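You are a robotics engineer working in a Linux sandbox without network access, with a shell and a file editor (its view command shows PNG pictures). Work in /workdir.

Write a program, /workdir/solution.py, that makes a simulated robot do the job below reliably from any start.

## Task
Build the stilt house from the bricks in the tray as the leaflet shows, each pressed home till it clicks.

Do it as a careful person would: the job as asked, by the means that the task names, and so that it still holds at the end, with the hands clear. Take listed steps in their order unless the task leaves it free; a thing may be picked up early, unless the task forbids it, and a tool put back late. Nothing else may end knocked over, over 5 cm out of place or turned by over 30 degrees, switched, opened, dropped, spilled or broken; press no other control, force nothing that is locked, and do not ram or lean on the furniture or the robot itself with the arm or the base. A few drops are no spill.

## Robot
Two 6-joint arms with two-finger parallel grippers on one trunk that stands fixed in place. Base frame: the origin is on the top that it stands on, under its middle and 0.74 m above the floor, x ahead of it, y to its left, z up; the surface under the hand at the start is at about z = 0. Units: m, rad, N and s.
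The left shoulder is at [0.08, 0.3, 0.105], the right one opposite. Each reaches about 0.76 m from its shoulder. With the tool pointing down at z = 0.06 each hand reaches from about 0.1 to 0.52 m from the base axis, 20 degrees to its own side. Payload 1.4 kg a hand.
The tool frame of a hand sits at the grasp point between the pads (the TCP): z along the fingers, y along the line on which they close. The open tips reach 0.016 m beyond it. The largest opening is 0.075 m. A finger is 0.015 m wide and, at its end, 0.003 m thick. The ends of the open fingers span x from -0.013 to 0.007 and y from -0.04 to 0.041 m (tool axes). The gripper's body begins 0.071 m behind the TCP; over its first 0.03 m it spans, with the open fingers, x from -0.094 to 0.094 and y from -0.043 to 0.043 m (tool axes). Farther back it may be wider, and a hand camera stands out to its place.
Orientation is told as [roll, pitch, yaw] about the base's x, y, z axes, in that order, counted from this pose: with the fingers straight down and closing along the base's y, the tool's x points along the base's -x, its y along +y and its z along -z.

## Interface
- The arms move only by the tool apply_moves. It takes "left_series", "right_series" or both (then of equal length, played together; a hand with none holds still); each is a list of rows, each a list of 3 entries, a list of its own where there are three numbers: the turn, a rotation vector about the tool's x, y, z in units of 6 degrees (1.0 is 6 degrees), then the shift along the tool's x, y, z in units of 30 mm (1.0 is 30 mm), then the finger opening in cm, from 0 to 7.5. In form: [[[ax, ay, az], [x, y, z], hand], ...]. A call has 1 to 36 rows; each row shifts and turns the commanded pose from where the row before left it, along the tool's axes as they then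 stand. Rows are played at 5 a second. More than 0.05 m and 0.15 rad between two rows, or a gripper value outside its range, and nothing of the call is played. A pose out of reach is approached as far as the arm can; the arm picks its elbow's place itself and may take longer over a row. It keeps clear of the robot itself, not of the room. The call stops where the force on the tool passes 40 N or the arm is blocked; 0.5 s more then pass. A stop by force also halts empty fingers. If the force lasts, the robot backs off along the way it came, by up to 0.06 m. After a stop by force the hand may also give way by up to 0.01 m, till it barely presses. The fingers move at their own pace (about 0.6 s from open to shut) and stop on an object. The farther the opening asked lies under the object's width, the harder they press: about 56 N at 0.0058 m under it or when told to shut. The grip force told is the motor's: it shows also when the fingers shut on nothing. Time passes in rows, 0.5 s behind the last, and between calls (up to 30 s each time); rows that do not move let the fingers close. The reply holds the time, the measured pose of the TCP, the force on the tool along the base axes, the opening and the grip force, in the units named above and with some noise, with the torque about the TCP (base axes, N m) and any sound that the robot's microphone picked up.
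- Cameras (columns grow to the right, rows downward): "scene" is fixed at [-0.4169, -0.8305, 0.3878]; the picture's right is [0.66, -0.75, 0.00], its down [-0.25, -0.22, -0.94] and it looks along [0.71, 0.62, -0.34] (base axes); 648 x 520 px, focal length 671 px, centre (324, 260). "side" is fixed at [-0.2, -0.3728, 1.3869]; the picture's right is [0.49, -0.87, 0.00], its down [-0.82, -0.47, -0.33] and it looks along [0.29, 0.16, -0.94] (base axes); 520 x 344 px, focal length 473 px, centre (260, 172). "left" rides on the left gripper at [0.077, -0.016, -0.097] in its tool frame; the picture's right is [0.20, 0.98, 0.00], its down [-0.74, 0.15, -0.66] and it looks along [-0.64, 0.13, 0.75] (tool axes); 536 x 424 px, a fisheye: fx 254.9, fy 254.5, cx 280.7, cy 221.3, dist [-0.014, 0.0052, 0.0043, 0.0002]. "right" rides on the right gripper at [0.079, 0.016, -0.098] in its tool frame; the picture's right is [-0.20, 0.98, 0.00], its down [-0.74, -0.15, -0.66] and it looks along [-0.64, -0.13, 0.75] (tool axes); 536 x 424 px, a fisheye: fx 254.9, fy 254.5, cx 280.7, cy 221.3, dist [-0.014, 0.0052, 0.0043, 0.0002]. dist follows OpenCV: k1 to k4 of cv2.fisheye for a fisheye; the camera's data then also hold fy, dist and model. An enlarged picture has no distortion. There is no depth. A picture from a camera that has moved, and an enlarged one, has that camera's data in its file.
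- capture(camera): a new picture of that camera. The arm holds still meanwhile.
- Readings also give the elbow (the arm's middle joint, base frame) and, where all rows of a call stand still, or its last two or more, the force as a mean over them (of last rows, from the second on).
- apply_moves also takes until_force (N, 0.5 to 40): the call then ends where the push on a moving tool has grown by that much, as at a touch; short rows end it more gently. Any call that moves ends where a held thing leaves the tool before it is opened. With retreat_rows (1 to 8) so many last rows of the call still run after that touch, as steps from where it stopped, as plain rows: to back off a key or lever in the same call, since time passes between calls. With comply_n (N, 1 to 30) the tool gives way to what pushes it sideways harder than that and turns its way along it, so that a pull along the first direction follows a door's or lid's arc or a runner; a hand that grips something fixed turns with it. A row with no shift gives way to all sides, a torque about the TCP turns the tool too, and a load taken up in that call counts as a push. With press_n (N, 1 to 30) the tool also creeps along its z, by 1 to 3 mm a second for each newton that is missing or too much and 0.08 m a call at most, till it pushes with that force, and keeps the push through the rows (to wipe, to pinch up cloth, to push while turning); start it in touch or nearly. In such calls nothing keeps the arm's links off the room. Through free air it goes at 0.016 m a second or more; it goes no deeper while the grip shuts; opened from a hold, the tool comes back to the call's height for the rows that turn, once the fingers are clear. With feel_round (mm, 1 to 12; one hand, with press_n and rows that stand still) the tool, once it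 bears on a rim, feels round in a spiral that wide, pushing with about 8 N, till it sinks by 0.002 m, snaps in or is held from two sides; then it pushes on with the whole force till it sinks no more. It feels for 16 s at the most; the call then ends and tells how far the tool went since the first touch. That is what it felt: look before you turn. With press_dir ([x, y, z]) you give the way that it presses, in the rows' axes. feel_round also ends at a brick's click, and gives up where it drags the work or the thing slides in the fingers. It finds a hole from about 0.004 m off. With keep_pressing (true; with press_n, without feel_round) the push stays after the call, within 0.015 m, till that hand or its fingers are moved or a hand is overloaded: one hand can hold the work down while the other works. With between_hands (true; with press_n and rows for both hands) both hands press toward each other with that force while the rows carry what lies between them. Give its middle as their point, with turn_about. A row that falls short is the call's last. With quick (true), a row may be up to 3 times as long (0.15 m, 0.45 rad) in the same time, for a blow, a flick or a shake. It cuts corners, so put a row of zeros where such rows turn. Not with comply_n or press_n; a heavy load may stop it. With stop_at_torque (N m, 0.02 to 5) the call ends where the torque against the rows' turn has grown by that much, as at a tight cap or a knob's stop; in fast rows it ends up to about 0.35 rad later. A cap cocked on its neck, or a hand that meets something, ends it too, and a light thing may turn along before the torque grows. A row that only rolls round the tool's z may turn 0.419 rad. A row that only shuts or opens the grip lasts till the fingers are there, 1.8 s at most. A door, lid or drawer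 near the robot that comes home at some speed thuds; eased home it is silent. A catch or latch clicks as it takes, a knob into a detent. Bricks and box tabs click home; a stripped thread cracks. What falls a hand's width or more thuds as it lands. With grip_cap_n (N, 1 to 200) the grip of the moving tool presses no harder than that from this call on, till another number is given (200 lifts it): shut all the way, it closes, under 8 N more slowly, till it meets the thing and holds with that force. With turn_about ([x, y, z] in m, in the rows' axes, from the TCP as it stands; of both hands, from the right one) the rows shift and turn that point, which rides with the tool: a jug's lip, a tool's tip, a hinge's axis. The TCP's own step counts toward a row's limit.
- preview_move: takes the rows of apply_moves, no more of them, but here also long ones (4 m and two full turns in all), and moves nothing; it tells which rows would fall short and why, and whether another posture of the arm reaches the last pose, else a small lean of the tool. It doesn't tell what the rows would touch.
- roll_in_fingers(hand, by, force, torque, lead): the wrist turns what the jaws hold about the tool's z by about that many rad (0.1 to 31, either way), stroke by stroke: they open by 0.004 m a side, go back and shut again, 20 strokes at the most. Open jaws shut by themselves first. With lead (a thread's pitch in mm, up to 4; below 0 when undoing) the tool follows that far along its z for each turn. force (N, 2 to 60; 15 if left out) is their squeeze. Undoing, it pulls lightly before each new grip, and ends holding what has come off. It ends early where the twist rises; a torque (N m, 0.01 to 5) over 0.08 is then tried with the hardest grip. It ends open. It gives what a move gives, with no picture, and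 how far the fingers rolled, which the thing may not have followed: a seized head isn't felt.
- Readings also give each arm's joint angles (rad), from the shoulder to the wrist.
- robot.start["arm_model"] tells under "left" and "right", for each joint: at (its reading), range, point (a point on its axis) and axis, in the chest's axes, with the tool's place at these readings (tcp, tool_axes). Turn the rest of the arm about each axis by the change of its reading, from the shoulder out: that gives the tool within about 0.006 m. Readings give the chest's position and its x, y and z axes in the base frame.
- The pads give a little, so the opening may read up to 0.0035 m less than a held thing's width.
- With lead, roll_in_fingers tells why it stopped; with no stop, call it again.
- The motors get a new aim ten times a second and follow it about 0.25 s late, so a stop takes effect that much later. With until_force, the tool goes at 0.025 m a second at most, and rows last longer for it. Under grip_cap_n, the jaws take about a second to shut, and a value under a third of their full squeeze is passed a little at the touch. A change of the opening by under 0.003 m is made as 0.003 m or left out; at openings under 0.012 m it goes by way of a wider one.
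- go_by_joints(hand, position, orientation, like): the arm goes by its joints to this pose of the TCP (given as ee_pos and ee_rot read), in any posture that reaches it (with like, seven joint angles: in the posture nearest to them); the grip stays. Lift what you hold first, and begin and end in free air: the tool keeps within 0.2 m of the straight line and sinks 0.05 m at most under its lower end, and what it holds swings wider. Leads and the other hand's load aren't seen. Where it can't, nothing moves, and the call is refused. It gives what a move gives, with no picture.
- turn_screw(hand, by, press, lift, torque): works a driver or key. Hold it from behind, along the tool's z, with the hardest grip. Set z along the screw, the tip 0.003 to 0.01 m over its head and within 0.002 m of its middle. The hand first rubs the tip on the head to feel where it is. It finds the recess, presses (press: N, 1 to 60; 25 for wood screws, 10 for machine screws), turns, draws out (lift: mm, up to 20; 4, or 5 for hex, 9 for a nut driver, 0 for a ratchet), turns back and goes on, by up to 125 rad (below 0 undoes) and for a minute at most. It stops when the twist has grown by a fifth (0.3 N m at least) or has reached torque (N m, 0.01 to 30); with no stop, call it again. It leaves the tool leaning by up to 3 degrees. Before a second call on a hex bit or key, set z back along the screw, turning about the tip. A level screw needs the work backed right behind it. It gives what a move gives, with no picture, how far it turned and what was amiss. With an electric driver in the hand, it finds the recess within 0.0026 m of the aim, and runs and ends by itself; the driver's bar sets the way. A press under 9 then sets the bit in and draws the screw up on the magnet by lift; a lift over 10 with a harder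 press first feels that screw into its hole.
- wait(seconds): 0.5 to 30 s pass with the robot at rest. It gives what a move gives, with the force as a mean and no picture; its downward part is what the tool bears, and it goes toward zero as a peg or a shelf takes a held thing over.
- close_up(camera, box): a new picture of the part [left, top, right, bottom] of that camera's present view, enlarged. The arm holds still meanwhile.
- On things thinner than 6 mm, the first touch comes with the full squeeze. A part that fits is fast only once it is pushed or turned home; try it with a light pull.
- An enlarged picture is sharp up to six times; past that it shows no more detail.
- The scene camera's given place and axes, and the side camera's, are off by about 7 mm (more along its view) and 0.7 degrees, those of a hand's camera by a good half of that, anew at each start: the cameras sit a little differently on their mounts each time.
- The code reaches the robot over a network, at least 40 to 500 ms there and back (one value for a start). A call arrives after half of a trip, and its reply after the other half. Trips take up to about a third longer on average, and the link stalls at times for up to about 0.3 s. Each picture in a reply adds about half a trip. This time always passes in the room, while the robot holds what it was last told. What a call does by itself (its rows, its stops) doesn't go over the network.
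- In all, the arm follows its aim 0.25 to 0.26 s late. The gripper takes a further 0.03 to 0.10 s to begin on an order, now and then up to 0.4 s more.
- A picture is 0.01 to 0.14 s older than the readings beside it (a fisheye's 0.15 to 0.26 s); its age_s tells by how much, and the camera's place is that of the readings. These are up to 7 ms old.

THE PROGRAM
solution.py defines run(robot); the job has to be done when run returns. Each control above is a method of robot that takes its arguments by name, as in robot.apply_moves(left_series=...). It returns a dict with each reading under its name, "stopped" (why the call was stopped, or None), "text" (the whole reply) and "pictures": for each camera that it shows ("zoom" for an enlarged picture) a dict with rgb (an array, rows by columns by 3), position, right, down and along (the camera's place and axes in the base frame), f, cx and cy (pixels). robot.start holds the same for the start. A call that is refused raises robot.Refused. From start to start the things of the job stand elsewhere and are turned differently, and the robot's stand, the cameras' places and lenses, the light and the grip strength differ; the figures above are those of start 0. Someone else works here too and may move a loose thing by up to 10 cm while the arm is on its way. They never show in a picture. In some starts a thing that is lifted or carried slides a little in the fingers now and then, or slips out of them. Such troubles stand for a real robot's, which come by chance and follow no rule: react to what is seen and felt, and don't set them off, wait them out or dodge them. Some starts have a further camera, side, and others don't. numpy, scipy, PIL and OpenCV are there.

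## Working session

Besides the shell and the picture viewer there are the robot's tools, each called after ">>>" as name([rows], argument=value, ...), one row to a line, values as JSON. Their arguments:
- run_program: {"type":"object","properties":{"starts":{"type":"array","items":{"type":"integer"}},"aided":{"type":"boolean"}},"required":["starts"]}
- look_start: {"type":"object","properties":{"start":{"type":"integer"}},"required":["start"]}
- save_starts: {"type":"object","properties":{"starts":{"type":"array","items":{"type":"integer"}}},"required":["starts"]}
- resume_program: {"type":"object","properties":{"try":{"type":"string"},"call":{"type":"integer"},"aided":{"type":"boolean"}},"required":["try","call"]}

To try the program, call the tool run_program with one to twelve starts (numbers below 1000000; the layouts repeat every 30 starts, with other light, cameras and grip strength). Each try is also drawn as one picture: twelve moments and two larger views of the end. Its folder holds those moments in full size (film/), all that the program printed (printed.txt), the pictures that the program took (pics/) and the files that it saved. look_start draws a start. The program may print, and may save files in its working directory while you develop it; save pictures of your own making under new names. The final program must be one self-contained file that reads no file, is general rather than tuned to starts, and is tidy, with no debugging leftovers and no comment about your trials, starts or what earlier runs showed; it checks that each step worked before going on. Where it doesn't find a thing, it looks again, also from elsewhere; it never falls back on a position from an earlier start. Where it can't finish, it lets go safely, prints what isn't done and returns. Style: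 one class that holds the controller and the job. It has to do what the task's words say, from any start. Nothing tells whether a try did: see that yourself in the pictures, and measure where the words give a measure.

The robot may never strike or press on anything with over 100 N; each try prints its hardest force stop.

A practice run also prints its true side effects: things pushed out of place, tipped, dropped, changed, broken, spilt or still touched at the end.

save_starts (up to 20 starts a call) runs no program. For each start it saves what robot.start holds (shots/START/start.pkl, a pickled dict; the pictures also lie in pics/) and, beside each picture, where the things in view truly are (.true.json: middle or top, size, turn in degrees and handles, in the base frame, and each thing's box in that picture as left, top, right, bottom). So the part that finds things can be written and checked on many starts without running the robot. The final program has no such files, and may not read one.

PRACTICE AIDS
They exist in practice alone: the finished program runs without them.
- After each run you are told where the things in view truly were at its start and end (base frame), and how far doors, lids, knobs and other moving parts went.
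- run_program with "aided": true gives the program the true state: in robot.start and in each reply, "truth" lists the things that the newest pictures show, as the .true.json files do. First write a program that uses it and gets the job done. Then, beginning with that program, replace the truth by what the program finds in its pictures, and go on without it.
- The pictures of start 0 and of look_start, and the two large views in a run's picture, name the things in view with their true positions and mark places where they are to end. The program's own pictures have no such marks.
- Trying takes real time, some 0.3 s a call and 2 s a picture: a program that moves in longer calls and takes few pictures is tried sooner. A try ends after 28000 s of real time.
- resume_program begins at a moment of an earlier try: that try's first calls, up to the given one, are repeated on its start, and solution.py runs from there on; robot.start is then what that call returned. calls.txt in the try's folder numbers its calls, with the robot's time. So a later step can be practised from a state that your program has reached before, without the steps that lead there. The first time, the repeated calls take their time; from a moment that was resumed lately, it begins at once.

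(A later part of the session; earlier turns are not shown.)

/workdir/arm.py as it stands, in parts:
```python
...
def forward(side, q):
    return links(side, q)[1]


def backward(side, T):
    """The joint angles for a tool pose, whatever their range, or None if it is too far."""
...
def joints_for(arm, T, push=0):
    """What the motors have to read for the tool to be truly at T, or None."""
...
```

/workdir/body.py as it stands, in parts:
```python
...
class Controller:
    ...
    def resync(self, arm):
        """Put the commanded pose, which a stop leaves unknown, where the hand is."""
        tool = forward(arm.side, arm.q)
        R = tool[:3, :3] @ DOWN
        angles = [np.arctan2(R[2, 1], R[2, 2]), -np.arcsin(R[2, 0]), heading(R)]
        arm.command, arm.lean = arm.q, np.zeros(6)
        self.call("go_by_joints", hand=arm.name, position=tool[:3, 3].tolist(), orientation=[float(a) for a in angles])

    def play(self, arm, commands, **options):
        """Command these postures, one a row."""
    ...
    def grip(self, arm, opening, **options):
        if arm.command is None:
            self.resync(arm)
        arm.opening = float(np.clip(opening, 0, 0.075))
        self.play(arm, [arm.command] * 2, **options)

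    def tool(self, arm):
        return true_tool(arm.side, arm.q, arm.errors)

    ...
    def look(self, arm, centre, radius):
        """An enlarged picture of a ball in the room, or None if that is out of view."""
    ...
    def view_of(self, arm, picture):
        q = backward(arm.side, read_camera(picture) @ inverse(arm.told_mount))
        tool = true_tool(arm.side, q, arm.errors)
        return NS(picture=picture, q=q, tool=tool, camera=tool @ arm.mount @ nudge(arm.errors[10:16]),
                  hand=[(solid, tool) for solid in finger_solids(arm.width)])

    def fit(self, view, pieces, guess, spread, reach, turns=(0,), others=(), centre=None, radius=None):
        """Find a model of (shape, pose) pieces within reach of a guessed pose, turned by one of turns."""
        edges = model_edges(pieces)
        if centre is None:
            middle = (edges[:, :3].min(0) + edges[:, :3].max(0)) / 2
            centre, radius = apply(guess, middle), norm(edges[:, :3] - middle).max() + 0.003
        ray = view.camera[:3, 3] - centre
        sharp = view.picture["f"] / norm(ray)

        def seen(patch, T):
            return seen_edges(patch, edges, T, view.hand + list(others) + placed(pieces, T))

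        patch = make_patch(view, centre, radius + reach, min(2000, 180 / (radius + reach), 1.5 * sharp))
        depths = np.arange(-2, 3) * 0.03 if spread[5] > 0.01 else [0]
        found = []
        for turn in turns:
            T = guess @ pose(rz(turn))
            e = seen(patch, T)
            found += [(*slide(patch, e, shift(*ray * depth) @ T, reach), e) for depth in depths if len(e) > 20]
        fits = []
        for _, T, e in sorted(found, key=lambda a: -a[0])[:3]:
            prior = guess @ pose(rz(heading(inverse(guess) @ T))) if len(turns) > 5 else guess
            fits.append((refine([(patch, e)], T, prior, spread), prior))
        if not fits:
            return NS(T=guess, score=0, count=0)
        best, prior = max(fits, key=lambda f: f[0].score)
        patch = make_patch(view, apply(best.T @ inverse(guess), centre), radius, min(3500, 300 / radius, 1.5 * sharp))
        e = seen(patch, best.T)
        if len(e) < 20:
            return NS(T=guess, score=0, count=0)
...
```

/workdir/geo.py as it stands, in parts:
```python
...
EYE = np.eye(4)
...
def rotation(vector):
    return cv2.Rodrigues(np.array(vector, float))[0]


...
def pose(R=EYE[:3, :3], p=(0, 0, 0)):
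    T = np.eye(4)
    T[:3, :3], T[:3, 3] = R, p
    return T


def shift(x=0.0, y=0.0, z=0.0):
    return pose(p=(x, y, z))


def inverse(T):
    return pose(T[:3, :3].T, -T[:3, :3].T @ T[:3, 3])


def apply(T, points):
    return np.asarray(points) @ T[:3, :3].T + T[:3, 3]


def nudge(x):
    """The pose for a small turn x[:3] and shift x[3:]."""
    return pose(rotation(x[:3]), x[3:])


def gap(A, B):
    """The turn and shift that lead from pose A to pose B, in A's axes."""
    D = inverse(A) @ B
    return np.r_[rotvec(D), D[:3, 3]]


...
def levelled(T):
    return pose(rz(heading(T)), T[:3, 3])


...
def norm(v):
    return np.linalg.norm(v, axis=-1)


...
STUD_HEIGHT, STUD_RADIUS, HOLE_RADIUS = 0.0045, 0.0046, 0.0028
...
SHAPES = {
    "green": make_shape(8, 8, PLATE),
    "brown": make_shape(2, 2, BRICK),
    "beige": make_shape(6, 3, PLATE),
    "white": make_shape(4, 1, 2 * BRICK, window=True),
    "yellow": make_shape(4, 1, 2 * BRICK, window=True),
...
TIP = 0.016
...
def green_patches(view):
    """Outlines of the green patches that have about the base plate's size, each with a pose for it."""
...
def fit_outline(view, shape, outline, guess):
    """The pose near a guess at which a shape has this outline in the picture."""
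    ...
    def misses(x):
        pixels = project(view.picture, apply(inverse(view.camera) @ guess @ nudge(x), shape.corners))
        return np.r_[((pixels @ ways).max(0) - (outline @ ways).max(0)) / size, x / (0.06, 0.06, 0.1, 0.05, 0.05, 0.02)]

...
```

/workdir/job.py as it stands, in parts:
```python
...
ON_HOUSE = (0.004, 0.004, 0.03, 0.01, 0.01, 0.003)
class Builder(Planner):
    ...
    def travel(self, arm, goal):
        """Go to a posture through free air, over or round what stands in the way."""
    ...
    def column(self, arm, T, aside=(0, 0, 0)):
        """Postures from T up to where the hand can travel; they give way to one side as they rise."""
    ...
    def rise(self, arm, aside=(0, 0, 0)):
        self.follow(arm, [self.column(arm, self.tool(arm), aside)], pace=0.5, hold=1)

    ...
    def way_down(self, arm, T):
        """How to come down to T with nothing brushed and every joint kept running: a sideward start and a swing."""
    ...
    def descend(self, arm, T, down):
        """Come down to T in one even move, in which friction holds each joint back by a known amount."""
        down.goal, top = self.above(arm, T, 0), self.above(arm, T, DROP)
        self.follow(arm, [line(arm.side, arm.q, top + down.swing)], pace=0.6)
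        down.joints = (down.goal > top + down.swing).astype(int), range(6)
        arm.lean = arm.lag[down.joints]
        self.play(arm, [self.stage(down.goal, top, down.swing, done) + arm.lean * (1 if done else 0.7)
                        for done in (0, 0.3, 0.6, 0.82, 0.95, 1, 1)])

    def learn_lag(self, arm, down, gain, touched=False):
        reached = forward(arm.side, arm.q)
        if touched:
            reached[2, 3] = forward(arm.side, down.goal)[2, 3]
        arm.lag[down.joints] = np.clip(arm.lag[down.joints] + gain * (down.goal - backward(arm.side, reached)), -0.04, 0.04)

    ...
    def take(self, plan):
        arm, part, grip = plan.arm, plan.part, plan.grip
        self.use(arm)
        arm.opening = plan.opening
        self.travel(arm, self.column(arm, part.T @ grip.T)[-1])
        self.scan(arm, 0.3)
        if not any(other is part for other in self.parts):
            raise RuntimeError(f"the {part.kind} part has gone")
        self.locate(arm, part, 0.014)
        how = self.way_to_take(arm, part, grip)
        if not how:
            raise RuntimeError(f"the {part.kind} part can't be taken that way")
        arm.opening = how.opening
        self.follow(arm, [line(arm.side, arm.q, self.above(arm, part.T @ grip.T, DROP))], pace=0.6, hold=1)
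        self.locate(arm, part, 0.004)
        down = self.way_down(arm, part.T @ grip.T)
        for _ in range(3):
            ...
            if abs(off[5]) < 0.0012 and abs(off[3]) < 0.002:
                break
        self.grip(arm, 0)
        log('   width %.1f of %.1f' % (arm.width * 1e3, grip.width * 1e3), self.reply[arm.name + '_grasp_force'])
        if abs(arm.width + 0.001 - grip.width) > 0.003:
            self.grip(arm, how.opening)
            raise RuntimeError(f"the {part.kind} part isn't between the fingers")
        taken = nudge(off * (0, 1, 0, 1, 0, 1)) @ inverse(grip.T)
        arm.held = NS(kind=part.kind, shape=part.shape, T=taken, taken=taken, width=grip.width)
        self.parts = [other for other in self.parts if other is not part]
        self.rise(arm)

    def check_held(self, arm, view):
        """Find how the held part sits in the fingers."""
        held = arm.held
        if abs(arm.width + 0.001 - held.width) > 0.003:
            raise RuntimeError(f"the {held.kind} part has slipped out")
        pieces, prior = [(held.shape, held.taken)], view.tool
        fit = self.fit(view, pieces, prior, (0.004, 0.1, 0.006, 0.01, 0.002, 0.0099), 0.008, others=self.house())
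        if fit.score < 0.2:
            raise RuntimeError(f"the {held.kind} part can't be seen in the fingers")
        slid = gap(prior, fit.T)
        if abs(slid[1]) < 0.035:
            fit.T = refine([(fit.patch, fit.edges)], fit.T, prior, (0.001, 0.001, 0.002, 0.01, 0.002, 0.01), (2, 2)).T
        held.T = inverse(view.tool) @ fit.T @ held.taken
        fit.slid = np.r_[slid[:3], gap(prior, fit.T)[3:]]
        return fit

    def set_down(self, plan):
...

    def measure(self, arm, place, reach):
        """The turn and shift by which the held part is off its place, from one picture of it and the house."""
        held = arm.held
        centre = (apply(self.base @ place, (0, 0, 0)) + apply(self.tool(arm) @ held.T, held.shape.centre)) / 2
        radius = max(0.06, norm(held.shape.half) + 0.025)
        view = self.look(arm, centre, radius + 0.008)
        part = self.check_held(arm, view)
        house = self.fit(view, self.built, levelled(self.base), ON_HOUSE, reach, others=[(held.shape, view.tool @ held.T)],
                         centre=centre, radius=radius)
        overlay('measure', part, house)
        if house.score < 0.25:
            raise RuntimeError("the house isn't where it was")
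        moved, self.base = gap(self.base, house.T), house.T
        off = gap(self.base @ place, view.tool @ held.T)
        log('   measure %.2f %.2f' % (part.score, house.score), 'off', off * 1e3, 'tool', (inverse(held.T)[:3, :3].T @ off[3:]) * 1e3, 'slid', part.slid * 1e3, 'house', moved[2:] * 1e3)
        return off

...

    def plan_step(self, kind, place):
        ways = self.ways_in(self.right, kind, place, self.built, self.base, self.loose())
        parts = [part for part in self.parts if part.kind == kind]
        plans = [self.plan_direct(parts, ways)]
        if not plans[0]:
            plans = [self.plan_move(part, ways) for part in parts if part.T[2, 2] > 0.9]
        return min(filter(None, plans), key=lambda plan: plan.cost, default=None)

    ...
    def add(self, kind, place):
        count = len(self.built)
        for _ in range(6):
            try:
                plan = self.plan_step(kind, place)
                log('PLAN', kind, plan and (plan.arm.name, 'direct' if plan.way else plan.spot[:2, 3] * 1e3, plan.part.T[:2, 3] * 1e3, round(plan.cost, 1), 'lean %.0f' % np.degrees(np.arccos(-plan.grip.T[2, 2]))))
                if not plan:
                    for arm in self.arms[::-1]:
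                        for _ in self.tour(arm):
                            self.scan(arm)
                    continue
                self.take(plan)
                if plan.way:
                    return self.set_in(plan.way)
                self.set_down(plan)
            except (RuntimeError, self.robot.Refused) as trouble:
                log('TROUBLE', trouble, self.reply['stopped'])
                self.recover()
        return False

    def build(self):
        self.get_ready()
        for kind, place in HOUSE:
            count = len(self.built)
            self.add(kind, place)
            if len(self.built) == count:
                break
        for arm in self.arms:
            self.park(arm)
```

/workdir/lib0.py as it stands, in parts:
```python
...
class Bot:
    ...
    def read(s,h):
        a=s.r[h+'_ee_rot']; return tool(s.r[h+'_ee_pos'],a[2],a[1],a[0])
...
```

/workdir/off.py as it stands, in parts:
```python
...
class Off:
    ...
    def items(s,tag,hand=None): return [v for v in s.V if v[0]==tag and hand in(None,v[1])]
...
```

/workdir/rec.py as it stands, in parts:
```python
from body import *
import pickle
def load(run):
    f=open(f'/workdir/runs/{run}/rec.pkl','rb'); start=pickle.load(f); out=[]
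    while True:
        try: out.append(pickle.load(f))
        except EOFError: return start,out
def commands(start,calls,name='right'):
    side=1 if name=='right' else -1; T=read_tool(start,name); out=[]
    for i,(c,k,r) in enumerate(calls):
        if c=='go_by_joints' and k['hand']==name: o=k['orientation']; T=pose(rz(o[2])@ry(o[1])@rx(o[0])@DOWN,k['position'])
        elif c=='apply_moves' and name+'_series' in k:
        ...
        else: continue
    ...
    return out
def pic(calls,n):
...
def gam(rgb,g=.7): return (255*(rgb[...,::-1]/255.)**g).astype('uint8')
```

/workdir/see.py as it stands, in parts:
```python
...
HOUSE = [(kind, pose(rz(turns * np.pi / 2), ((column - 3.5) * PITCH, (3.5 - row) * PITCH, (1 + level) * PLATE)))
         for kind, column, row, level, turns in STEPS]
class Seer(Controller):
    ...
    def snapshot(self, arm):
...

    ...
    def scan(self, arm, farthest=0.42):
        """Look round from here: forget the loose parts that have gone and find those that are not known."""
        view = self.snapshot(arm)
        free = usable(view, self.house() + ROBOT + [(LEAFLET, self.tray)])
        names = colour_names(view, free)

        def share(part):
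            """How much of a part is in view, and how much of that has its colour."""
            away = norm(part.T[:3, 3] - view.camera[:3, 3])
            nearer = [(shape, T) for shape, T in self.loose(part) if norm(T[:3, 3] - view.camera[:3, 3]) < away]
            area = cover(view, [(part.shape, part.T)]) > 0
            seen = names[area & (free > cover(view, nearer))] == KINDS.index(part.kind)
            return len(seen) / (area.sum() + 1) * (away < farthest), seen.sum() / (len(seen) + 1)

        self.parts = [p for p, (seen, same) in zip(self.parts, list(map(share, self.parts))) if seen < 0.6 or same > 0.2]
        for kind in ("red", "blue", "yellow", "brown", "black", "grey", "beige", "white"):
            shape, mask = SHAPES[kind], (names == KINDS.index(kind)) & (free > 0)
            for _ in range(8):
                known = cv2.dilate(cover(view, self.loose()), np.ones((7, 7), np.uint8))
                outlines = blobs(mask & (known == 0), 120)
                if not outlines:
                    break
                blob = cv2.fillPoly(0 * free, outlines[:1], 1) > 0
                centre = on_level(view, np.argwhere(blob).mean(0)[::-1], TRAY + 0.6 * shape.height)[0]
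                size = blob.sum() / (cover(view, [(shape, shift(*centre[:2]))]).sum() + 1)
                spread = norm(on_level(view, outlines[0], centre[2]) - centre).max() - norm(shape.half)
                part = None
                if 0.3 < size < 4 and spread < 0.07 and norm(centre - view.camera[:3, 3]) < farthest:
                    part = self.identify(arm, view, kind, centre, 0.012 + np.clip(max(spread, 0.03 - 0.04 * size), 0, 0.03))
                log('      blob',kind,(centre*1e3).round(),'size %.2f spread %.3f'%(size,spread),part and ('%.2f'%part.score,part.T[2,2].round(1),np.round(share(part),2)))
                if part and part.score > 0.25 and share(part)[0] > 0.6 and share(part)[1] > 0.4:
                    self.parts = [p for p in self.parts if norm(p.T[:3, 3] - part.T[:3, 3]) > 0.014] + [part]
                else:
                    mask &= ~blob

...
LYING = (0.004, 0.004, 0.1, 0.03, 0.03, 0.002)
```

```bash
cd /workdir && cut -c1-200 runs/014_start5/log.txt | grep -v "blob\|locate\|at grip\|width" | sed 's/tool \[[^]]*\] //' | tail -42; grep " parts " runs/014_start*/log.txt | cut -c1-900; ls runs/014_start0/*.jpg | tail -8
```

```text
 179  228  18    measure 0.55 0.59 off [10.52  2.11 -5.63  0.14  0.33 -0.  ] slid [  0.33 -16.45  -0.51   0.63  -0.26  -0.73] house [ 0.62  0.29 -0.35  1.76]
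 181  231  18 SET brown True
 181  231  18 PLAN brown ('right', 'direct', array([ 234.  , -487.23]), np.float64(2.2), 'lean 0')
 192  247  18    measure 0.52 0.58 off [-8.37 -4.01  1.04  9.    6.22 51.5 ] slid [ -0.63 -19.49   0.99   0.75  -0.31  -1.97] house [ 0.82 -0.37 -1.41 -1.37]
 195  251  19    measure 0.51 0.50 off [-2.85 -1.68 -0.03  1.91 -1.08  7.99] slid [ -0.81 -23.59   0.99   0.91  -0.19  -2.07] house [-1.26  0.51  0.85 -0.01]
 198  255  19    measure 0.54 0.50 off [ 4.74 -2.68 -3.05  1.61  0.1   4.25] slid [ -0.64 -25.27   0.77   0.7   -0.23  -1.82] house [ 0.75 -0.19  0.26  0.18]
 201  258  19    measure 0.54 0.50 off [1.46 0.23 3.96 0.14 0.07 3.7 ] slid [ -0.5  -24.49   0.85   0.57  -0.27  -1.62] house [ 0.41  0.25  0.06 -0.19]
 202  262  19    press 20 None [2.43, -1.15, 15.97] None
 203  262  19    measure 0.52 0.50 off [-1.    5.22  2.03  0.6  -0.03  1.04] slid [ -0.49 -26.08   0.82   1.07  -0.19  -2.35] house [-0.41 -0.03  0.03 -1.46]
 206  264  19    measure 0.54 0.50 off [-1.14  4.7   1.78  0.14 -0.01  0.49] slid [ -0.51 -31.57   1.54   0.61  -0.22  -1.76] house [-0.57  0.55  0.07  1.93]
 212  277  19    press 30 click [1.34, -2.13, 19.8] None
 214  280  19 SET brown True
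 214  280  19 PLAN brown ('right', 'direct', array([ 298.19, -430.82]), np.float64(2.2), 'lean 0')
 225  294  20 TROUBLE the house isn't where it was None
 225  294  20 Traceback (most recent call last):
  File "/workdir/job.py", line 344, in add
    return self.set_in(plan.way)
           ~~~~~~~~~~~^^^^^^^^^^
  File "/workdir/job.py", line 286, in set_in
    self.measure(arm, way.place, 0.012)
    ~~~~~~~~~~~~^^^^^^^^^^^^^^^^^^^^^^^
  File "/workdir/job.py", line 254, in measure
    raise RuntimeError("the house isn't where it was")
RuntimeError: the house isn't where it was

During handling of the above exception, another exception occurred:

Traceback (most recent call last):
  File "solution.py", line 7, in run
    try: Builder(r).build()
         ~~~~~~~~~~~~~~~~^^
  File "/workdir/job.py", line 355, in build
    self.add(kind, place)
    ~~~~~~~~^^^^^^^^^^^^^
  File "/workdir/job.py", line 348, in add
    self.recover()
    ~~~~~~~~~~~~^^
  File "/workdir/job.py", line 329, in recover
    raise SystemExit
SystemExit

 225  294  20 END
runs/014_start0/log.txt: 113  121  10 parts [('blue', 227, 124, 0.66, 1), ('yellow', 253, 203, 0.57, 1), ('beige', 347, 91, 0.57, 1), ('brown', 245, -16, 0.6, 1), ('white', 195, 51, 0.44, 1), ('red', 313, -36, 0.59, 1), ('red', 310, -386, 0.54, 1), ('brown', 179, -428, 0.58, 1), ('black', 71, -537, 0.56, 1), ('grey', 370, -525, 0.48, 1), ('beige', 307, -491, 0.52, 1), ('white', 195, -364, 0.44, 1), ('yellow', 378, -8, 0.55, 1), ('brown', 242, -554, 0.59, 1), ('brown', 216, -621, 0.53, 1)]
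runs/014_start5/log.txt: 117  137  13 parts [('beige', 361, 18, 0.34, 1), ('yellow', 363, 160, 0.3, 1), ('red', 356, -83, 0.27, -1), ('yellow', 276, 69, 0.3, 1), ('beige', 367, 402, 0.3, 0), ('red', 366, -447, 0.48, 1), ('brown', 298, -431, 0.53, 1), ('brown', 234, -487, 0.6, 1), ('black', 122, -567, 0.48, 1), ('grey', 235, -425, 0.48, 1), ('beige', 361, -552, 0.46, 1), ('blue', 432, -90, 0.54, 1), ('brown', 292, -71, 0.57, 1), ('white', 14, -102, 0.48, 1), ('brown', 270, -618, 0.56, 1), ('white', 288, -502, 0.41, 1)]
runs/014_start0/0252_measure.jpg
runs/014_start0/0257_locate.jpg
runs/014_start0/0259_locate.jpg
runs/014_start0/0265_measure.jpg
runs/014_start0/0268_measure.jpg
runs/014_start0/0271_measure.jpg
runs/014_start0/0273_measure.jpg
runs/014_start0/0276_measure.jpg
```

```bash
cd /workdir && cat > sh.py <<'EOF'
"""sh.py run n1 n2 ... : recorded pictures (numbers) or overlay files (names) side by side -> v/a.jpg"""
from rec import *; import sys,glob
run=sys.argv[1]; start,calls=load(run); ims=[]
for a in sys.argv[2:]:
    if a.isdigit():
        im=gam(pic(calls,int(a))['rgb'],.65); im=cv2.resize(im,(int(500*im.shape[1]/im.shape[0]),500)); cv2.putText(im,a,(4,20),0,.7,(0,255,255),2)
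    else: im=cv2.imread(glob.glob(f'/workdir/runs/{run}/*{a[1:]}_*.jpg')[0])
    ims.append(im)
rows=[[]]
for im in ims:
    if sum(i.shape[1] for i in rows[-1])+im.shape[1]>1650: rows.append([])
    rows[-1].append(im)
rows=[np.hstack(r) for r in rows]; W=max(r.shape[1] for r in rows)
cv2.imwrite('/workdir/v/a.jpg',np.vstack([np.pad(r,((0,0),(0,W-r.shape[1]),(0,0))) for r in rows]))
EOF
python3 sh.py 014_start0 271 273 276
```

```text
(no output)
```

View /workdir/v/a.jpg

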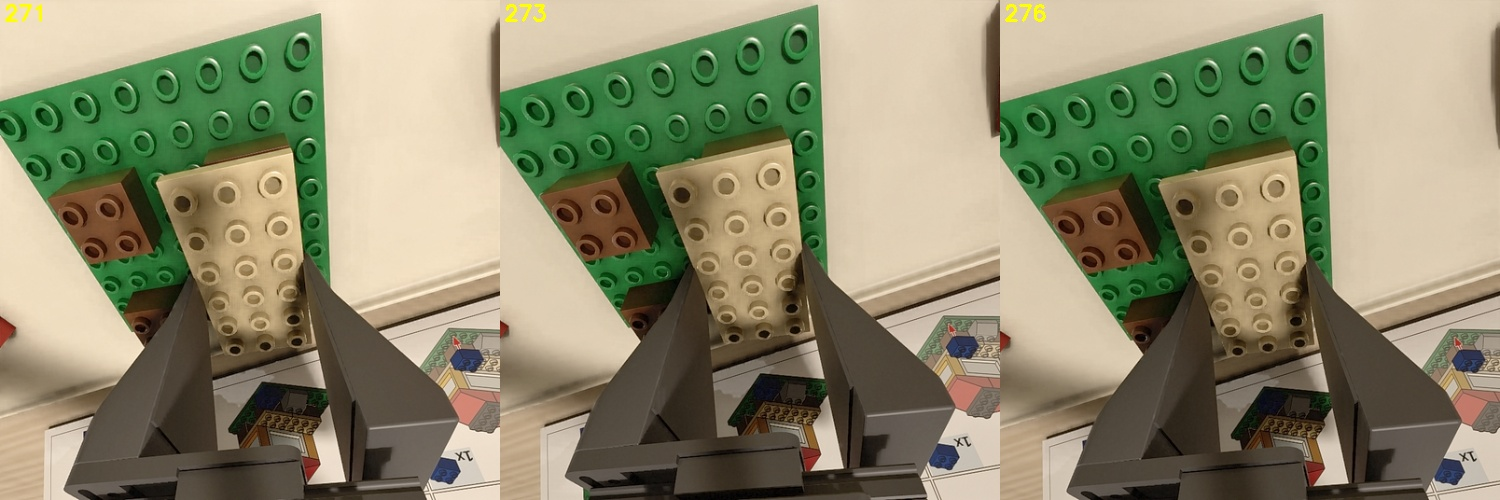

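```bash
cd /workdir && python3 sh.py 014_start5 225 @0225; head -16 runs/014_start5/log.txt | cut -c1-220; grep -n "^ 2[12][0-9]" runs/014_start5/log.txt | cut -c1-180 | tail -12
```

```text
  10   12   1 mount 0.73 [ 9.66 -3.   -1.88 -3.5   0.86  1.32]
  25   31   1    sight 0.62 [ 361. -225.    1.] [ -8.96 -15.02   3.81  -0.72   1.28   4.77]
  28   35   1    sight 0.56 [ 361. -240.    5.] [ 17.87 -25.51   8.56  -1.62   0.     8.2 ]
  31   39   1    sight 0.53 [ 361. -240.    5.] [-3.14 -6.89 -3.06 -4.63  2.54  5.96]
  34   44   2    sight 0.64 [ 362. -240.    4.] [-19.14  22.34   4.33   1.48   1.34   4.36]
  37   47   2    sight 0.64 [ 360. -241.    4.] [-30.29 -74.08   4.86  -0.29   1.15   6.48]
  37   47   2 errors right 5 [  0.4  -9.2   4.3  10.4  47.3 -20.2   0.9   1.9  20.   23.8  -2.1  -0.8  -1.    0.    0.1  -0.   -6.3 -11.7   0.   -0.    0.    0.3] [ 361.18 -240.71    4.  ]
  44   55   2 mount 0.73 [11.97  0.34  2.1   2.25  3.58  5.92]
  59   77   2    sight 0.14 [ 363. -217.  -21.] [-3.75  1.24  2.34  1.55  1.31 -3.23]
  64   83   3    sight 0.19 [ 363. -218.  -17.] [-31.45  17.29   0.76   3.36   1.04  -1.33]
  64   83   3 errors left 0 [  0.   0.   0.   0.   0.   0.   1.   2.  22.  20.   0.   0.   0.   0.   0.   0.   0. -12.   0.   0.   0.   0.] [ 361.18 -240.71    4.  ]
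  65   89   4 tray [330.    35.88] -1.0000000000000002
  67   92   4       blob brown [-113.  607.   16.] size 1.71 spread 0.073 None
  67   92   4       blob grey [ -98. 1666.   16.] size 9.52 spread 0.243 None
  67   92   4       blob beige [ 30. 685.   8.] size 7.11 spread 0.551 None
  68   92   4       blob white [119. 394.  27.] size 0.41 spread -0.016 ('0.32', np.float64(-1.0), array([0.81, 0.4 ]))
209: 216  282  19       blob beige [ 748. -874.    8.] size 1.30 spread 0.054 None
210: 216  282  19       blob beige [1079.   -4.    8.] size 1.64 spread 0.184 None
211: 216  282  19       blob beige [ 581. -235.    8.] size 0.23 spread -0.015 None
212: 216  282  19       blob beige [ 188. -454.    8.] size 0.03 spread -0.045 None
213: 216  282  19       blob beige [ 438. -934.    8.] size 0.32 spread -0.015 None
214: 217  282  20    locate 0.61 [-0.14 -0.22 -5.83 -4.62  0.75  1.77]
215: 219  285  20    locate 0.58 [-0.12 -0.24 -2.56  0.65  0.33  0.16]
216: 221  289  20    at grip [ 2.7  -0.38 -4.94  0.73  1.32 -0.04]
217: 222  290  20    width 30.7 of 31.6 60.2
218: 225  294  20 TROUBLE the house isn't where it was None
219: 225  294  20 Traceback (most recent call last):
246: 225  294  20 END
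```

View /workdir/v/a.jpg

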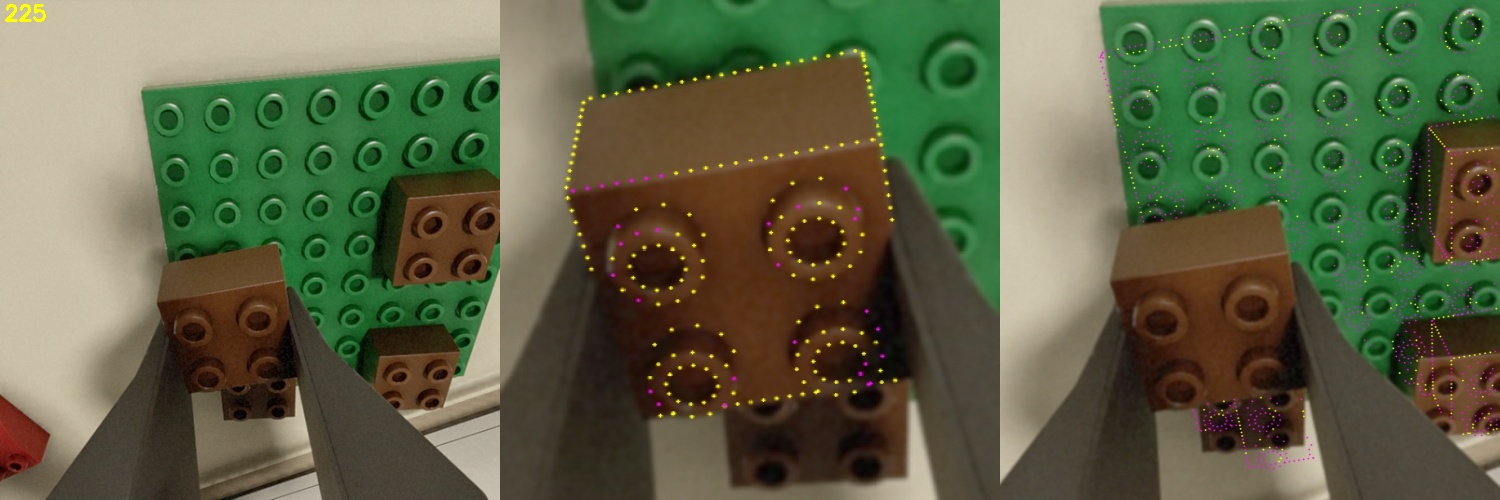

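```bash
cd /workdir && cut -c1-200 runs/014_start5/log.txt | grep -v "blob\|locate\|at grip\|width" | sed 's/tool \[[^]]*\] //; s/slid \[[^]]*\] //' | sed -n 13,36p; python3 - <<'EOF'
from rec import *
np.set_printoptions(precision=1,suppress=True,linewidth=200)
start,calls=load('014_start5')
for n in range(200,216):
    c,k,r=calls[n-1]
    if 'right_ee_pos' in r: print(n,c,len(k.get('right_series',[])),np.array(r['right_ee_pos'])*1e3,np.array(r['right_ee_rot'])*1e3,r['right_ft_force'],r['right_width'],r.get('heard'))
EOF
```

```text
 117  137  13 parts [('beige', 361, 18, 0.34, 1), ('yellow', 363, 160, 0.3, 1), ('red', 356, -83, 0.27, -1), ('yellow', 276, 69, 0.3, 1), ('beige', 367, 402, 0.3, 0), ('red', 366, -447, 0.48, 1), ('br
 117  137  15 PLAN brown ('right', 'direct', array([ 269.75, -617.78]), np.float64(2.2), 'lean 0')
 132  163  16    measure 0.54 0.64 off [ 7.08 -5.34 11.71 -3.27 11.72 45.02] house [-5.84 -0.76  0.26  1.06]
 135  166  16    measure 0.55 0.61 off [ 0.03 -0.38 -1.68  1.24  0.89  8.63] house [ 4.77  0.79  0.29 -0.74]
 138  170  16    measure 0.54 0.61 off [ 3.22  0.88 -1.39  0.11  1.34  3.98] house [-0.25  0.33  0.07 -0.1 ]
 141  174  16    measure 0.54 0.61 off [-2.86  6.71  0.77  0.15  0.02  3.66] house [-2.   -0.1   0.37 -0.06]
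 142  177  16    press 20 None [3.24, -1.75, 15.1] None
 143  177  16    measure 0.52 0.61 off [-17.52  -0.04  -3.33   0.12   0.21   0.6 ] house [ 1.22 -0.09 -0.04 -1.61]
 146  180  16    measure 0.55 0.61 off [-15.66  -1.06  -3.32   0.08  -0.12   0.2 ] house [-1.72  0.58 -0.22  2.3 ]
 152  190  16    press 30 click [2.12, -0.56, 18.76] None
 154  193  16 SET brown True
 154  193  17 PLAN brown ('right', 'direct', array([291.65, -70.63]), np.float64(2.2), 'lean 0')
 165  211  17    measure 0.57 0.64 off [ -2.52 -15.11  -2.67   3.38 -10.78  47.26] house [-4.54 -0.05  1.24  0.18]
 168  215  17    measure 0.57 0.59 off [-0.73  0.81 -6.1   0.49  0.69  8.93] house [ 3.35  0.53  0.19 -0.05]
 171  218  17    measure 0.58 0.59 off [-5.61 -4.36 -2.27  2.52 -0.9   3.86] house [ 0.1  -0.22 -0.06 -0.06]
 174  222  17    measure 0.57 0.59 off [ 1.76 -2.48 -4.6   0.17  0.4   3.14] house [ 3.95  0.44 -0.03  0.04]
 175  226  17    press 20 click, pop [3.46, -0.09, 15.56] None
 176  226  18    measure 0.56 0.59 off [10.64  2.16 -5.15  0.11  0.17  0.14] house [ 2.48 -0.76 -0.71 -1.61]
 179  228  18    measure 0.55 0.59 off [10.52  2.11 -5.63  0.14  0.33 -0.  ] house [ 0.62  0.29 -0.35  1.76]
 181  231  18 SET brown True
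 181  231  18 PLAN brown ('right', 'direct', array([ 234.  , -487.23]), np.float64(2.2), 'lean 0')
 192  247  18    measure 0.52 0.58 off [-8.37 -4.01  1.04  9.    6.22 51.5 ] house [ 0.82 -0.37 -1.41 -1.37]
 195  251  19    measure 0.51 0.50 off [-2.85 -1.68 -0.03  1.91 -1.08  7.99] house [-1.26  0.51  0.85 -0.01]
 198  255  19    measure 0.54 0.50 off [ 4.74 -2.68 -3.05  1.61  0.1   4.25] house [ 0.75 -0.19  0.26  0.18]
200 apply_moves 7 [ 361.1 -197.1   33.6] [  52.   21. -335.] [0.7, -0.8, 3.5] 0.0308 None
202 apply_moves 12 [ 361.1 -196.7   28.6] [  54.   16. -339.] [2.4, -1.6, 20.8] 0.0308 None
204 go_by_joints 0 [ 361.3 -196.9   30.4] [  56.   16. -338.] [1.5, 0.7, 2.9] 0.0308 None
205 apply_moves 2 [ 361.1 -197.2   30.4] [  56.   17. -338.] [-3.0, -0.8, 0.5] 0.0308 None
207 apply_moves 2 [ 362.4 -196.    32.3] [  63.   17. -337.] [-2.6, -0.8, -0.3] 0.0419 None
208 apply_moves 5 [ 362.3 -198.3   71.8] [  63.   19. -335.] [-0.8, 0.7, -1.9] 0.0419 None
209 apply_moves 2 [ 362.3 -198.3   72. ] [  63.   19. -335.] [0.2, 0.2, -2.7] 0.0127 None
210 apply_moves 2 [ 360.7 -205.6   77.1] [  91.   33. -321.] [2.3, 1.4, -0.2] 0.0127 None
211 apply_moves 7 [ 363.3 -198.4   53.2] [  54.   16. -341.] [0.4, -1.1, 1.9] 0.0127 None
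212 apply_moves 12 [ 361.1 -198.4   46.9] [  63.   -3. -342.] [0.1, -3.2, 28.2] 0.0127 click
213 go_by_joints 0 [ 363.1 -198.6   51.1] [  70.  -10. -342.] [1.8, 0.3, 5.2] 0.0127 None
214 apply_moves 5 [ 360.5 -199.2   71.1] [  63.    2. -342.] [-0.5, -0.1, -2.8] 0.0127 None
215 apply_moves 9 [ 305.9 -427.6   74.1] [ 31. -26.  -5.] [3.2, -1.3, 1.6] 0.0419 None
```

```bash
cd /workdir && python3 - <<'EOF'
s=open('job.py').read()
s=s.replace('''        view = self.snapshot(arm)
        for outline, guess in green_patches(view)[:2]:
            guess = fit_outline(view, SHAPES["green"], outline, guess)
            close = self.look(arm, guess[:3, 3], 0.11) or view
            fit = self.fit(close, self.built[:1], guess, [0.04] * 3 + [0.01, 0.01, 0.0099], 0.005)
            log('   sight %.2f' % fit.score, (fit.T[:3, 3] * 1e3).round(), gap(guess, fit.T) * 1e3)
            overlay('sight', fit)
            if fit.score > 0.38:
                return close, fit
''','''        wide = self.snapshot(arm)
        for _, rough in green_patches(wide)[:2]:
            view = self.look(arm, rough[:3, 3], 0.115) or wide
            for outline, guess in green_patches(view)[:1]:
                guess = fit_outline(view, SHAPES["green"], outline, guess)
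                fit = self.fit(view, self.built[:1], guess, [0.04] * 3 + [0.01] * 3, 0.005, depths=(-0.03, -0.015, 0, 0.015, 0.03))
                log('   sight %.2f' % fit.score, (fit.T[:3, 3] * 1e3).round(), gap(guess, fit.T) * 1e3)
                overlay('sight', fit)
                if fit.score > 0.38:
                    return view, fit
''')
s=s.replace('''        arm.lag[down.joints] = np.clip(''','''        log('      lag', 'T' if touched else 'F', (down.goal - backward(arm.side, reached)) * 1e3, 'was', arm.lean * 1e3, 'run', (down.run * 1e3).round())
        arm.lag[down.joints] = np.clip(''')
s=s.replace('''        down.joints = (down.goal > top + down.swing).astype(int), range(6)
''','''        down.run = down.goal - top - down.swing
        down.joints = (down.run > 0).astype(int), range(6)
''')
s=s.replace('''        if not any(other is part for other in self.parts):
            raise RuntimeError(f"the {part.kind} part has gone")
''','''        if not any(other is part for other in self.parts):
            raise RuntimeError(f"the {part.kind} part has gone")
''')
s=s.replace("(0.004, 0.1, 0.006, 0.01, 0.002, 0.0099)","(0.004, 0.1, 0.006, 0.01, 0.002, 0.01)").replace("if abs(slid[1]) < 0.035:","if abs(slid[1]) < 0.05:")
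s=s.replace("        held.T = inverse(view.tool) @ fit.T @ held.taken\n","""        held.T = inverse(view.tool) @ fit.T @ held.taken
        ray = apply(held.T, held.shape.centre) - arm.mount[:3, 3]
        held.T = shift(*ray / ray[2] * held.deeper) @ held.T
""").replace("taken=taken, width=grip.width)","taken=taken, width=grip.width, deeper=0)")
a=s.index('    def measure('); b=s.index('    def plan_step(')
s=s[:a]+'''    def fit_house(self, view, centre, radius, reach, others=()):
        """Find the house round a point of it; tells whether it is there."""
        for turns, wide in (((0,), reach), (np.radians(np.arange(-12, 13, 3)), 0.025)):
            fit = self.fit(view, self.built, levelled(self.base), ON_HOUSE, wide, turns, others, centre, radius)
            if fit.score > 0.33:
                break
        fit.moved = gap(self.base, fit.T)[2:] * 1e3
        if fit.score > 0.27:
            self.base = fit.T
        return fit

    def measure(self, arm, place, reach=0.004):
        """The turn and shift by which the held part is off its place, from one picture of it and the house."""
        held = arm.held
        centre = (apply(self.base @ place, (0, 0, 0)) + apply(self.tool(arm) @ held.T, held.shape.centre)) / 2
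        radius = max(0.06, norm(held.shape.half) + 0.025)
        view = self.look(arm, centre, radius + 0.008)
        part = self.check_held(arm, view)
        house = self.fit_house(view, centre, radius, reach, [(held.shape, view.tool @ held.T)])
        overlay('measure', part, house)
        if house.score <= 0.27:
            raise RuntimeError("the house isn't where it was")
        off = gap(self.base @ place, view.tool @ held.T)
        log('   measure %.2f %.2f' % (part.score, house.score), 'off', off * 1e3, 'slid', part.slid[[1, 3, 4, 5]] * 1e3, 'house', house.moved)
        return off

    def press(self, arm, seat, turn=(0, 0, 0), rows=5):
        """Press down on a seat while the tool turns about it; tells whether something clicked."""
        start, seat = forward(arm.side, arm.q), inverse(self.tool(arm)) @ seat
        postures = [backward(arm.side, start @ seat @ pose(rotation(np.multiply(turn, min(1, i / rows)))) @ inverse(seat))
                    for i in range(rows + 9)]
        if arm.command is None:
            arm.command = arm.q
        self.play(arm, postures, press_n=30, press_dir=(-seat[:3, 2]).tolist())
        log('   press', np.multiply(turn, 1e3), self.reply.get('heard'), self.reply[arm.name + '_ft_force'], self.reply['stopped'])
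        return "click" in (self.reply.get("heard") or "")

    def bearing_point(self, shape, place):
        """The middle of the studs that a part at its place sits on, in its frame."""
        studs = np.vstack([apply(inverse(place) @ T, np.c_[s.studs, np.full(len(s.studs), s.height)]) for s, T in self.built])
        return studs[(np.abs(studs) < (*shape.half, 0.001)).all(1)].mean(0)

    def press_with_tips(self, arm, shape, way, point):
        """Press a part that sits on its studs with the fingertips, over a point of it."""
        R = way.grip.T[:3, :3]
        top = (0.003, 0, 0.0175) if shape is SHAPES["red"] else (*(shape.studs.mean(0) if shape.slope else point[:2]), shape.height + STUD_HEIGHT)
        T = self.base @ way.place @ pose(R, top - TIP * R[:, 2]) @ shift(z=-0.003)
        self.grip(arm, 0 if shape.window and abs(R[1, 1]) > 0.5 else 0.013)
        self.descend(arm, T, self.way_down(arm, T))
        clicked = self.press(arm, self.base @ way.place @ shift(*top))
        self.rise(arm)
        return clicked

    def inspect(self, arm, shape, place):
        """How far a part that has been let go is off its place."""
        centre, radius = apply(self.base @ place, shape.centre), max(0.06, norm(shape.half) + 0.025)
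        view = self.look(arm, centre, radius + 0.015)
        house = self.fit_house(view, centre, radius, 0.007)
        fit = self.fit(view, [(shape, EYE)], self.base @ place, (0.01, 0.01, 0.005, 0.001, 0.001, 0.003), 0.004, others=self.house()[:-1])
        log('   inspect %.2f %.2f' % (fit.score, house.score), gap(self.base @ place, fit.T) * 1e3, 'house', house.moved)
        overlay('inspect', fit, house)

    def set_in(self, way):
        arm, held = way.arm, way.arm.held
        point = self.bearing_point(held.shape, way.place)

        def tool_at(height):
            return self.base @ way.place @ shift(z=height) @ inverse(held.T)

        down = self.way_down(arm, tool_at(0.0023))
        self.travel(arm, self.column(arm, tool_at(0.0023), down.aside)[-1])
        self.measure(arm, way.place, 0.012)
        self.descend(arm, tool_at(0.008), down)
        self.learn_lag(arm, down, 0.6)
        self.measure(arm, way.place)
        clicked, span = False, norm(held.shape.studs).max()
        for _ in range(12):
            self.descend(arm, tool_at(0.0023), down)
            off = self.measure(arm, way.place)
            self.learn_lag(arm, down, 0.5, off[5] < 0.005)
            if off[5] < 0.003 or norm(off[3:5]) + abs(off[2]) * span < 0.0009:
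                lever = point - inverse(held.T)[:3, 3]
                clicked = self.press(arm, self.base @ way.place, 4 * np.cross((0, 0, 1), lever))
                off = self.measure(arm, way.place)
                if clicked or off[5] < 0.0027:
                    break
                if off[5] > 0.0033:
                    held.deeper += off[5] - 0.0043
        else:
            raise RuntimeError(f"the {held.kind} part doesn't go in")
        for _ in range(3):
            if not clicked:
                tilt = off[:3] * (1, 1, 0)
                clicked = self.press(arm, self.base @ way.place, -tilt * (1 + 0.03 / norm(tilt)), 10)
                off = self.measure(arm, way.place)
        self.resync(arm)
        self.play(arm, [joints_for(arm, tool_at(0))] * 2)
        self.grip(arm, way.opening)
        arm.held = None
        self.built.append((held.shape, way.place))
        self.rise(arm)
        self.inspect(arm, held.shape, way.place)
        for _ in range(2):
            if not clicked:
                clicked = self.press_with_tips(arm, held.shape, way, point)
                self.inspect(arm, held.shape, way.place)
        self.base = levelled(self.base)
        log('SET', held.kind, clicked)
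        return clicked

'''+s[b:]
s=s.replace('''        for kind, place in HOUSE:
            count = len(self.built)
''','''        self.go_on()

    def go_on(self):
        for kind, place in HOUSE[len(self.built) - 1:]:
            log('STEP', len(self.built), self)
            count = len(self.built)
''')
s=s.replace("for _ in range(6):\n            try:","for _ in range(4):\n            try:")
open('job.py','w').write(s)

s=open('body.py').read()
s=s.replace("centre=None, radius=None):","centre=None, radius=None, depths=(0,)):").replace("        depths = np.arange(-2, 3) * 0.03 if spread[5] > 0.01 else [0]\n","")
s=s.replace("if len(turns) > 5 else guess","if len(turns) > 3 else guess")
open('body.py','w').write(s)

s=open('see.py').read()
s=s.replace('''        self.parts = [p for p, (seen, same) in zip(self.parts, list(map(share, self.parts))) if seen < 0.6 or same > 0.2]
''','''        def stays(part):
            seen, same = share(part)
            return seen < 0.6 or same > 0.2 or self.fit(view, [(part.shape, EYE)], part.T, LYING, 0.014).score > 0.3

        self.parts = list(filter(stays, self.parts))
''')
s=s.replace("                log('      blob',","                part and log('      blob',")
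open('see.py','w').write(s)
s=open('geo.py').read()
s=s.replace("(outline @ ways).max(0)) / size","(outline @ ways).max(0) - 1) / size")
open('geo.py','w').write(s)
EOF
cat > devlog.py <<'EOF'
"""development-only logging; build.py drops every line that holds log( or overlay("""
import time, pickle
H = dict(file=None, robot=None, draw=None)
def log(*a):
    if H['file']:
        r = H['robot']
        if a[0] == 'STEP':
            pickle.dump({k: v for k, v in a[2].__dict__.items() if k != 'robot'}, open('state_%d.pkl' % r.n, 'wb')); a = a[:2]
        print('%4d %4.0f %3.0f' % (r.n, r.clock, time.process_time()), *a, file=H['file'], flush=True)
def overlay(name, *fits):
    if H['draw']: H['draw']('%04d_%s' % (H['robot'].n, name), *fits)
def restore(c, path):
    import geo
    c.__dict__.update(pickle.load(open(path, 'rb')))
    same = lambda s: next(t for t in geo.SHAPES.values() if t.edges.shape == s.edges.shape and (t.edges == s.edges).all())
    c.built = [(same(s), T) for s, T in c.built]
    for p in c.parts: p.shape = geo.SHAPES[p.kind]
    return c
EOF
cat > devrun.py <<'EOF'
import sys; sys.path.insert(0,'/workdir')
import os; os.environ['OMP_NUM_THREADS']=os.environ['OPENBLAS_NUM_THREADS']='1'
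from job import *; import dev, devlog, traceback
cv2.setNumThreads(1)
RESUME=None
def run(robot):
    r=dev.Rec(robot); devlog.H.update(file=dev.LOG,robot=r,draw=dev.overlay)
    try:
        if RESUME:
            c=Builder.__new__(Builder); c.robot=r; devlog.restore(c,'/workdir/runs/%s/state_%d.pkl'%RESUME).go_on()
        else: Builder(r).build()
    except BaseException: log(traceback.format_exc())
    log('END')
EOF
cp devrun.py solution.py; cat > t21.py <<'EOF'
# offline: plate sightings from recorded zooms
from rec import *; from job import *; import sys
np.set_printoptions(precision=1,suppress=True,linewidth=200)
for run,ns in(('014_start0',(25,28,31,34,37,59,62,65)),('014_start5',(25,28,31,34,37,59,64))):
    start,calls=load(run); c=Builder(NS(start=start))
    for n in ns:
        a=getattr(c,calls[n-1][1]['camera']); m={'014_start0':([5.82,4.38,1.28,-2.17,-3.46,2.21],[4.43,-.81,4.46,-2.72,-2.33,-10.87]),'014_start5':([9.66,-3,-1.88,-3.5,.86,1.32],[11.97,.34,2.1,2.25,3.58,5.92])}[run][a.side<0]
        a.mount=a.told_mount@nudge(np.array(m)*1e-3); view=c.view_of(a,pic(calls,n)); g=green_patches(view)
        if not g: print(run,n,'none'); continue
        guess=fit_outline(view,SHAPES['green'],*g[0]); f=c.fit(view,c.built,guess,[.04]*3+[.01]*3,.005,depths=(-.03,-.015,0,.015,.03)); print(run,n,'%.2f'%f.score,gap(guess,f.T)*1e3,f.T[:3,3]*1e3)
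EOF
python3 t21.py; python3 sh.py 014_start5 58 59 61 63 64
```

```text
014_start0 25 0.68 [ 7.  -1.4  3.3  0.   0.2  1.4] [ 323.6 -201.2    0.6]
014_start0 28 0.62 [  8.5 -55.6   3.3  -0.2   0.4   4.5] [ 326.2 -196.8    2.4]
014_start0 31 0.62 [-13.9  -6.9  -5.7  -1.1   0.8   0.7] [ 325.7 -206.     5. ]
014_start0 34 0.69 [-11.9   5.5   1.1   0.6   0.5   0.7] [ 321.9 -201.6    2.2]
014_start0 37 0.69 [ -1.2 -17.5   0.2   0.3   0.2   2.1] [ 321.1 -201.7   -0. ]
014_start0 59 0.67 [-40.6  40.8   4.    0.9   0.3   0.8] [ 309.6 -203.4    1.4]
014_start0 62 0.63 [-21.4   8.   -4.5   0.1   0.4   0.7] [ 314.5 -205.9    2.7]
014_start0 65 0.65 [-14.2  27.   12.2   0.6  -0.3   0.7] [ 310.2 -201.1    2.7]
014_start5 25 0.61 [-7.1 -3.6 -0.2 -0.1  0.2  0.8] [ 360.9 -224.9    0.7]
014_start5 28 0.56 [-57.1 -18.3   4.   -0.2   1.4   3.1] [ 358.5 -226.6   -0.3]
014_start5 31 0.53 [-10.9 -10.8  -4.2  -1.6   1.    0.5] [ 363.8 -225.7    7.7]
014_start5 34 0.64 [-4.2  1.9 -1.6  0.4  0.6  0.8] [ 367.5 -226.5    5.4]
014_start5 37 0.64 [-15.5 -64.8   1.4  -0.8   0.3   3.1] [ 361.5 -226.6    0. ]
014_start5 59 0.54 [-32.4  32.3  -5.1   0.7   0.7   1. ] [ 361.4 -216.6  -12.3]
014_start5 64 0.53 [-14.9  27.9   1.4   1.8   0.9   0.5] [ 362.1 -215.9   -9.9]
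```

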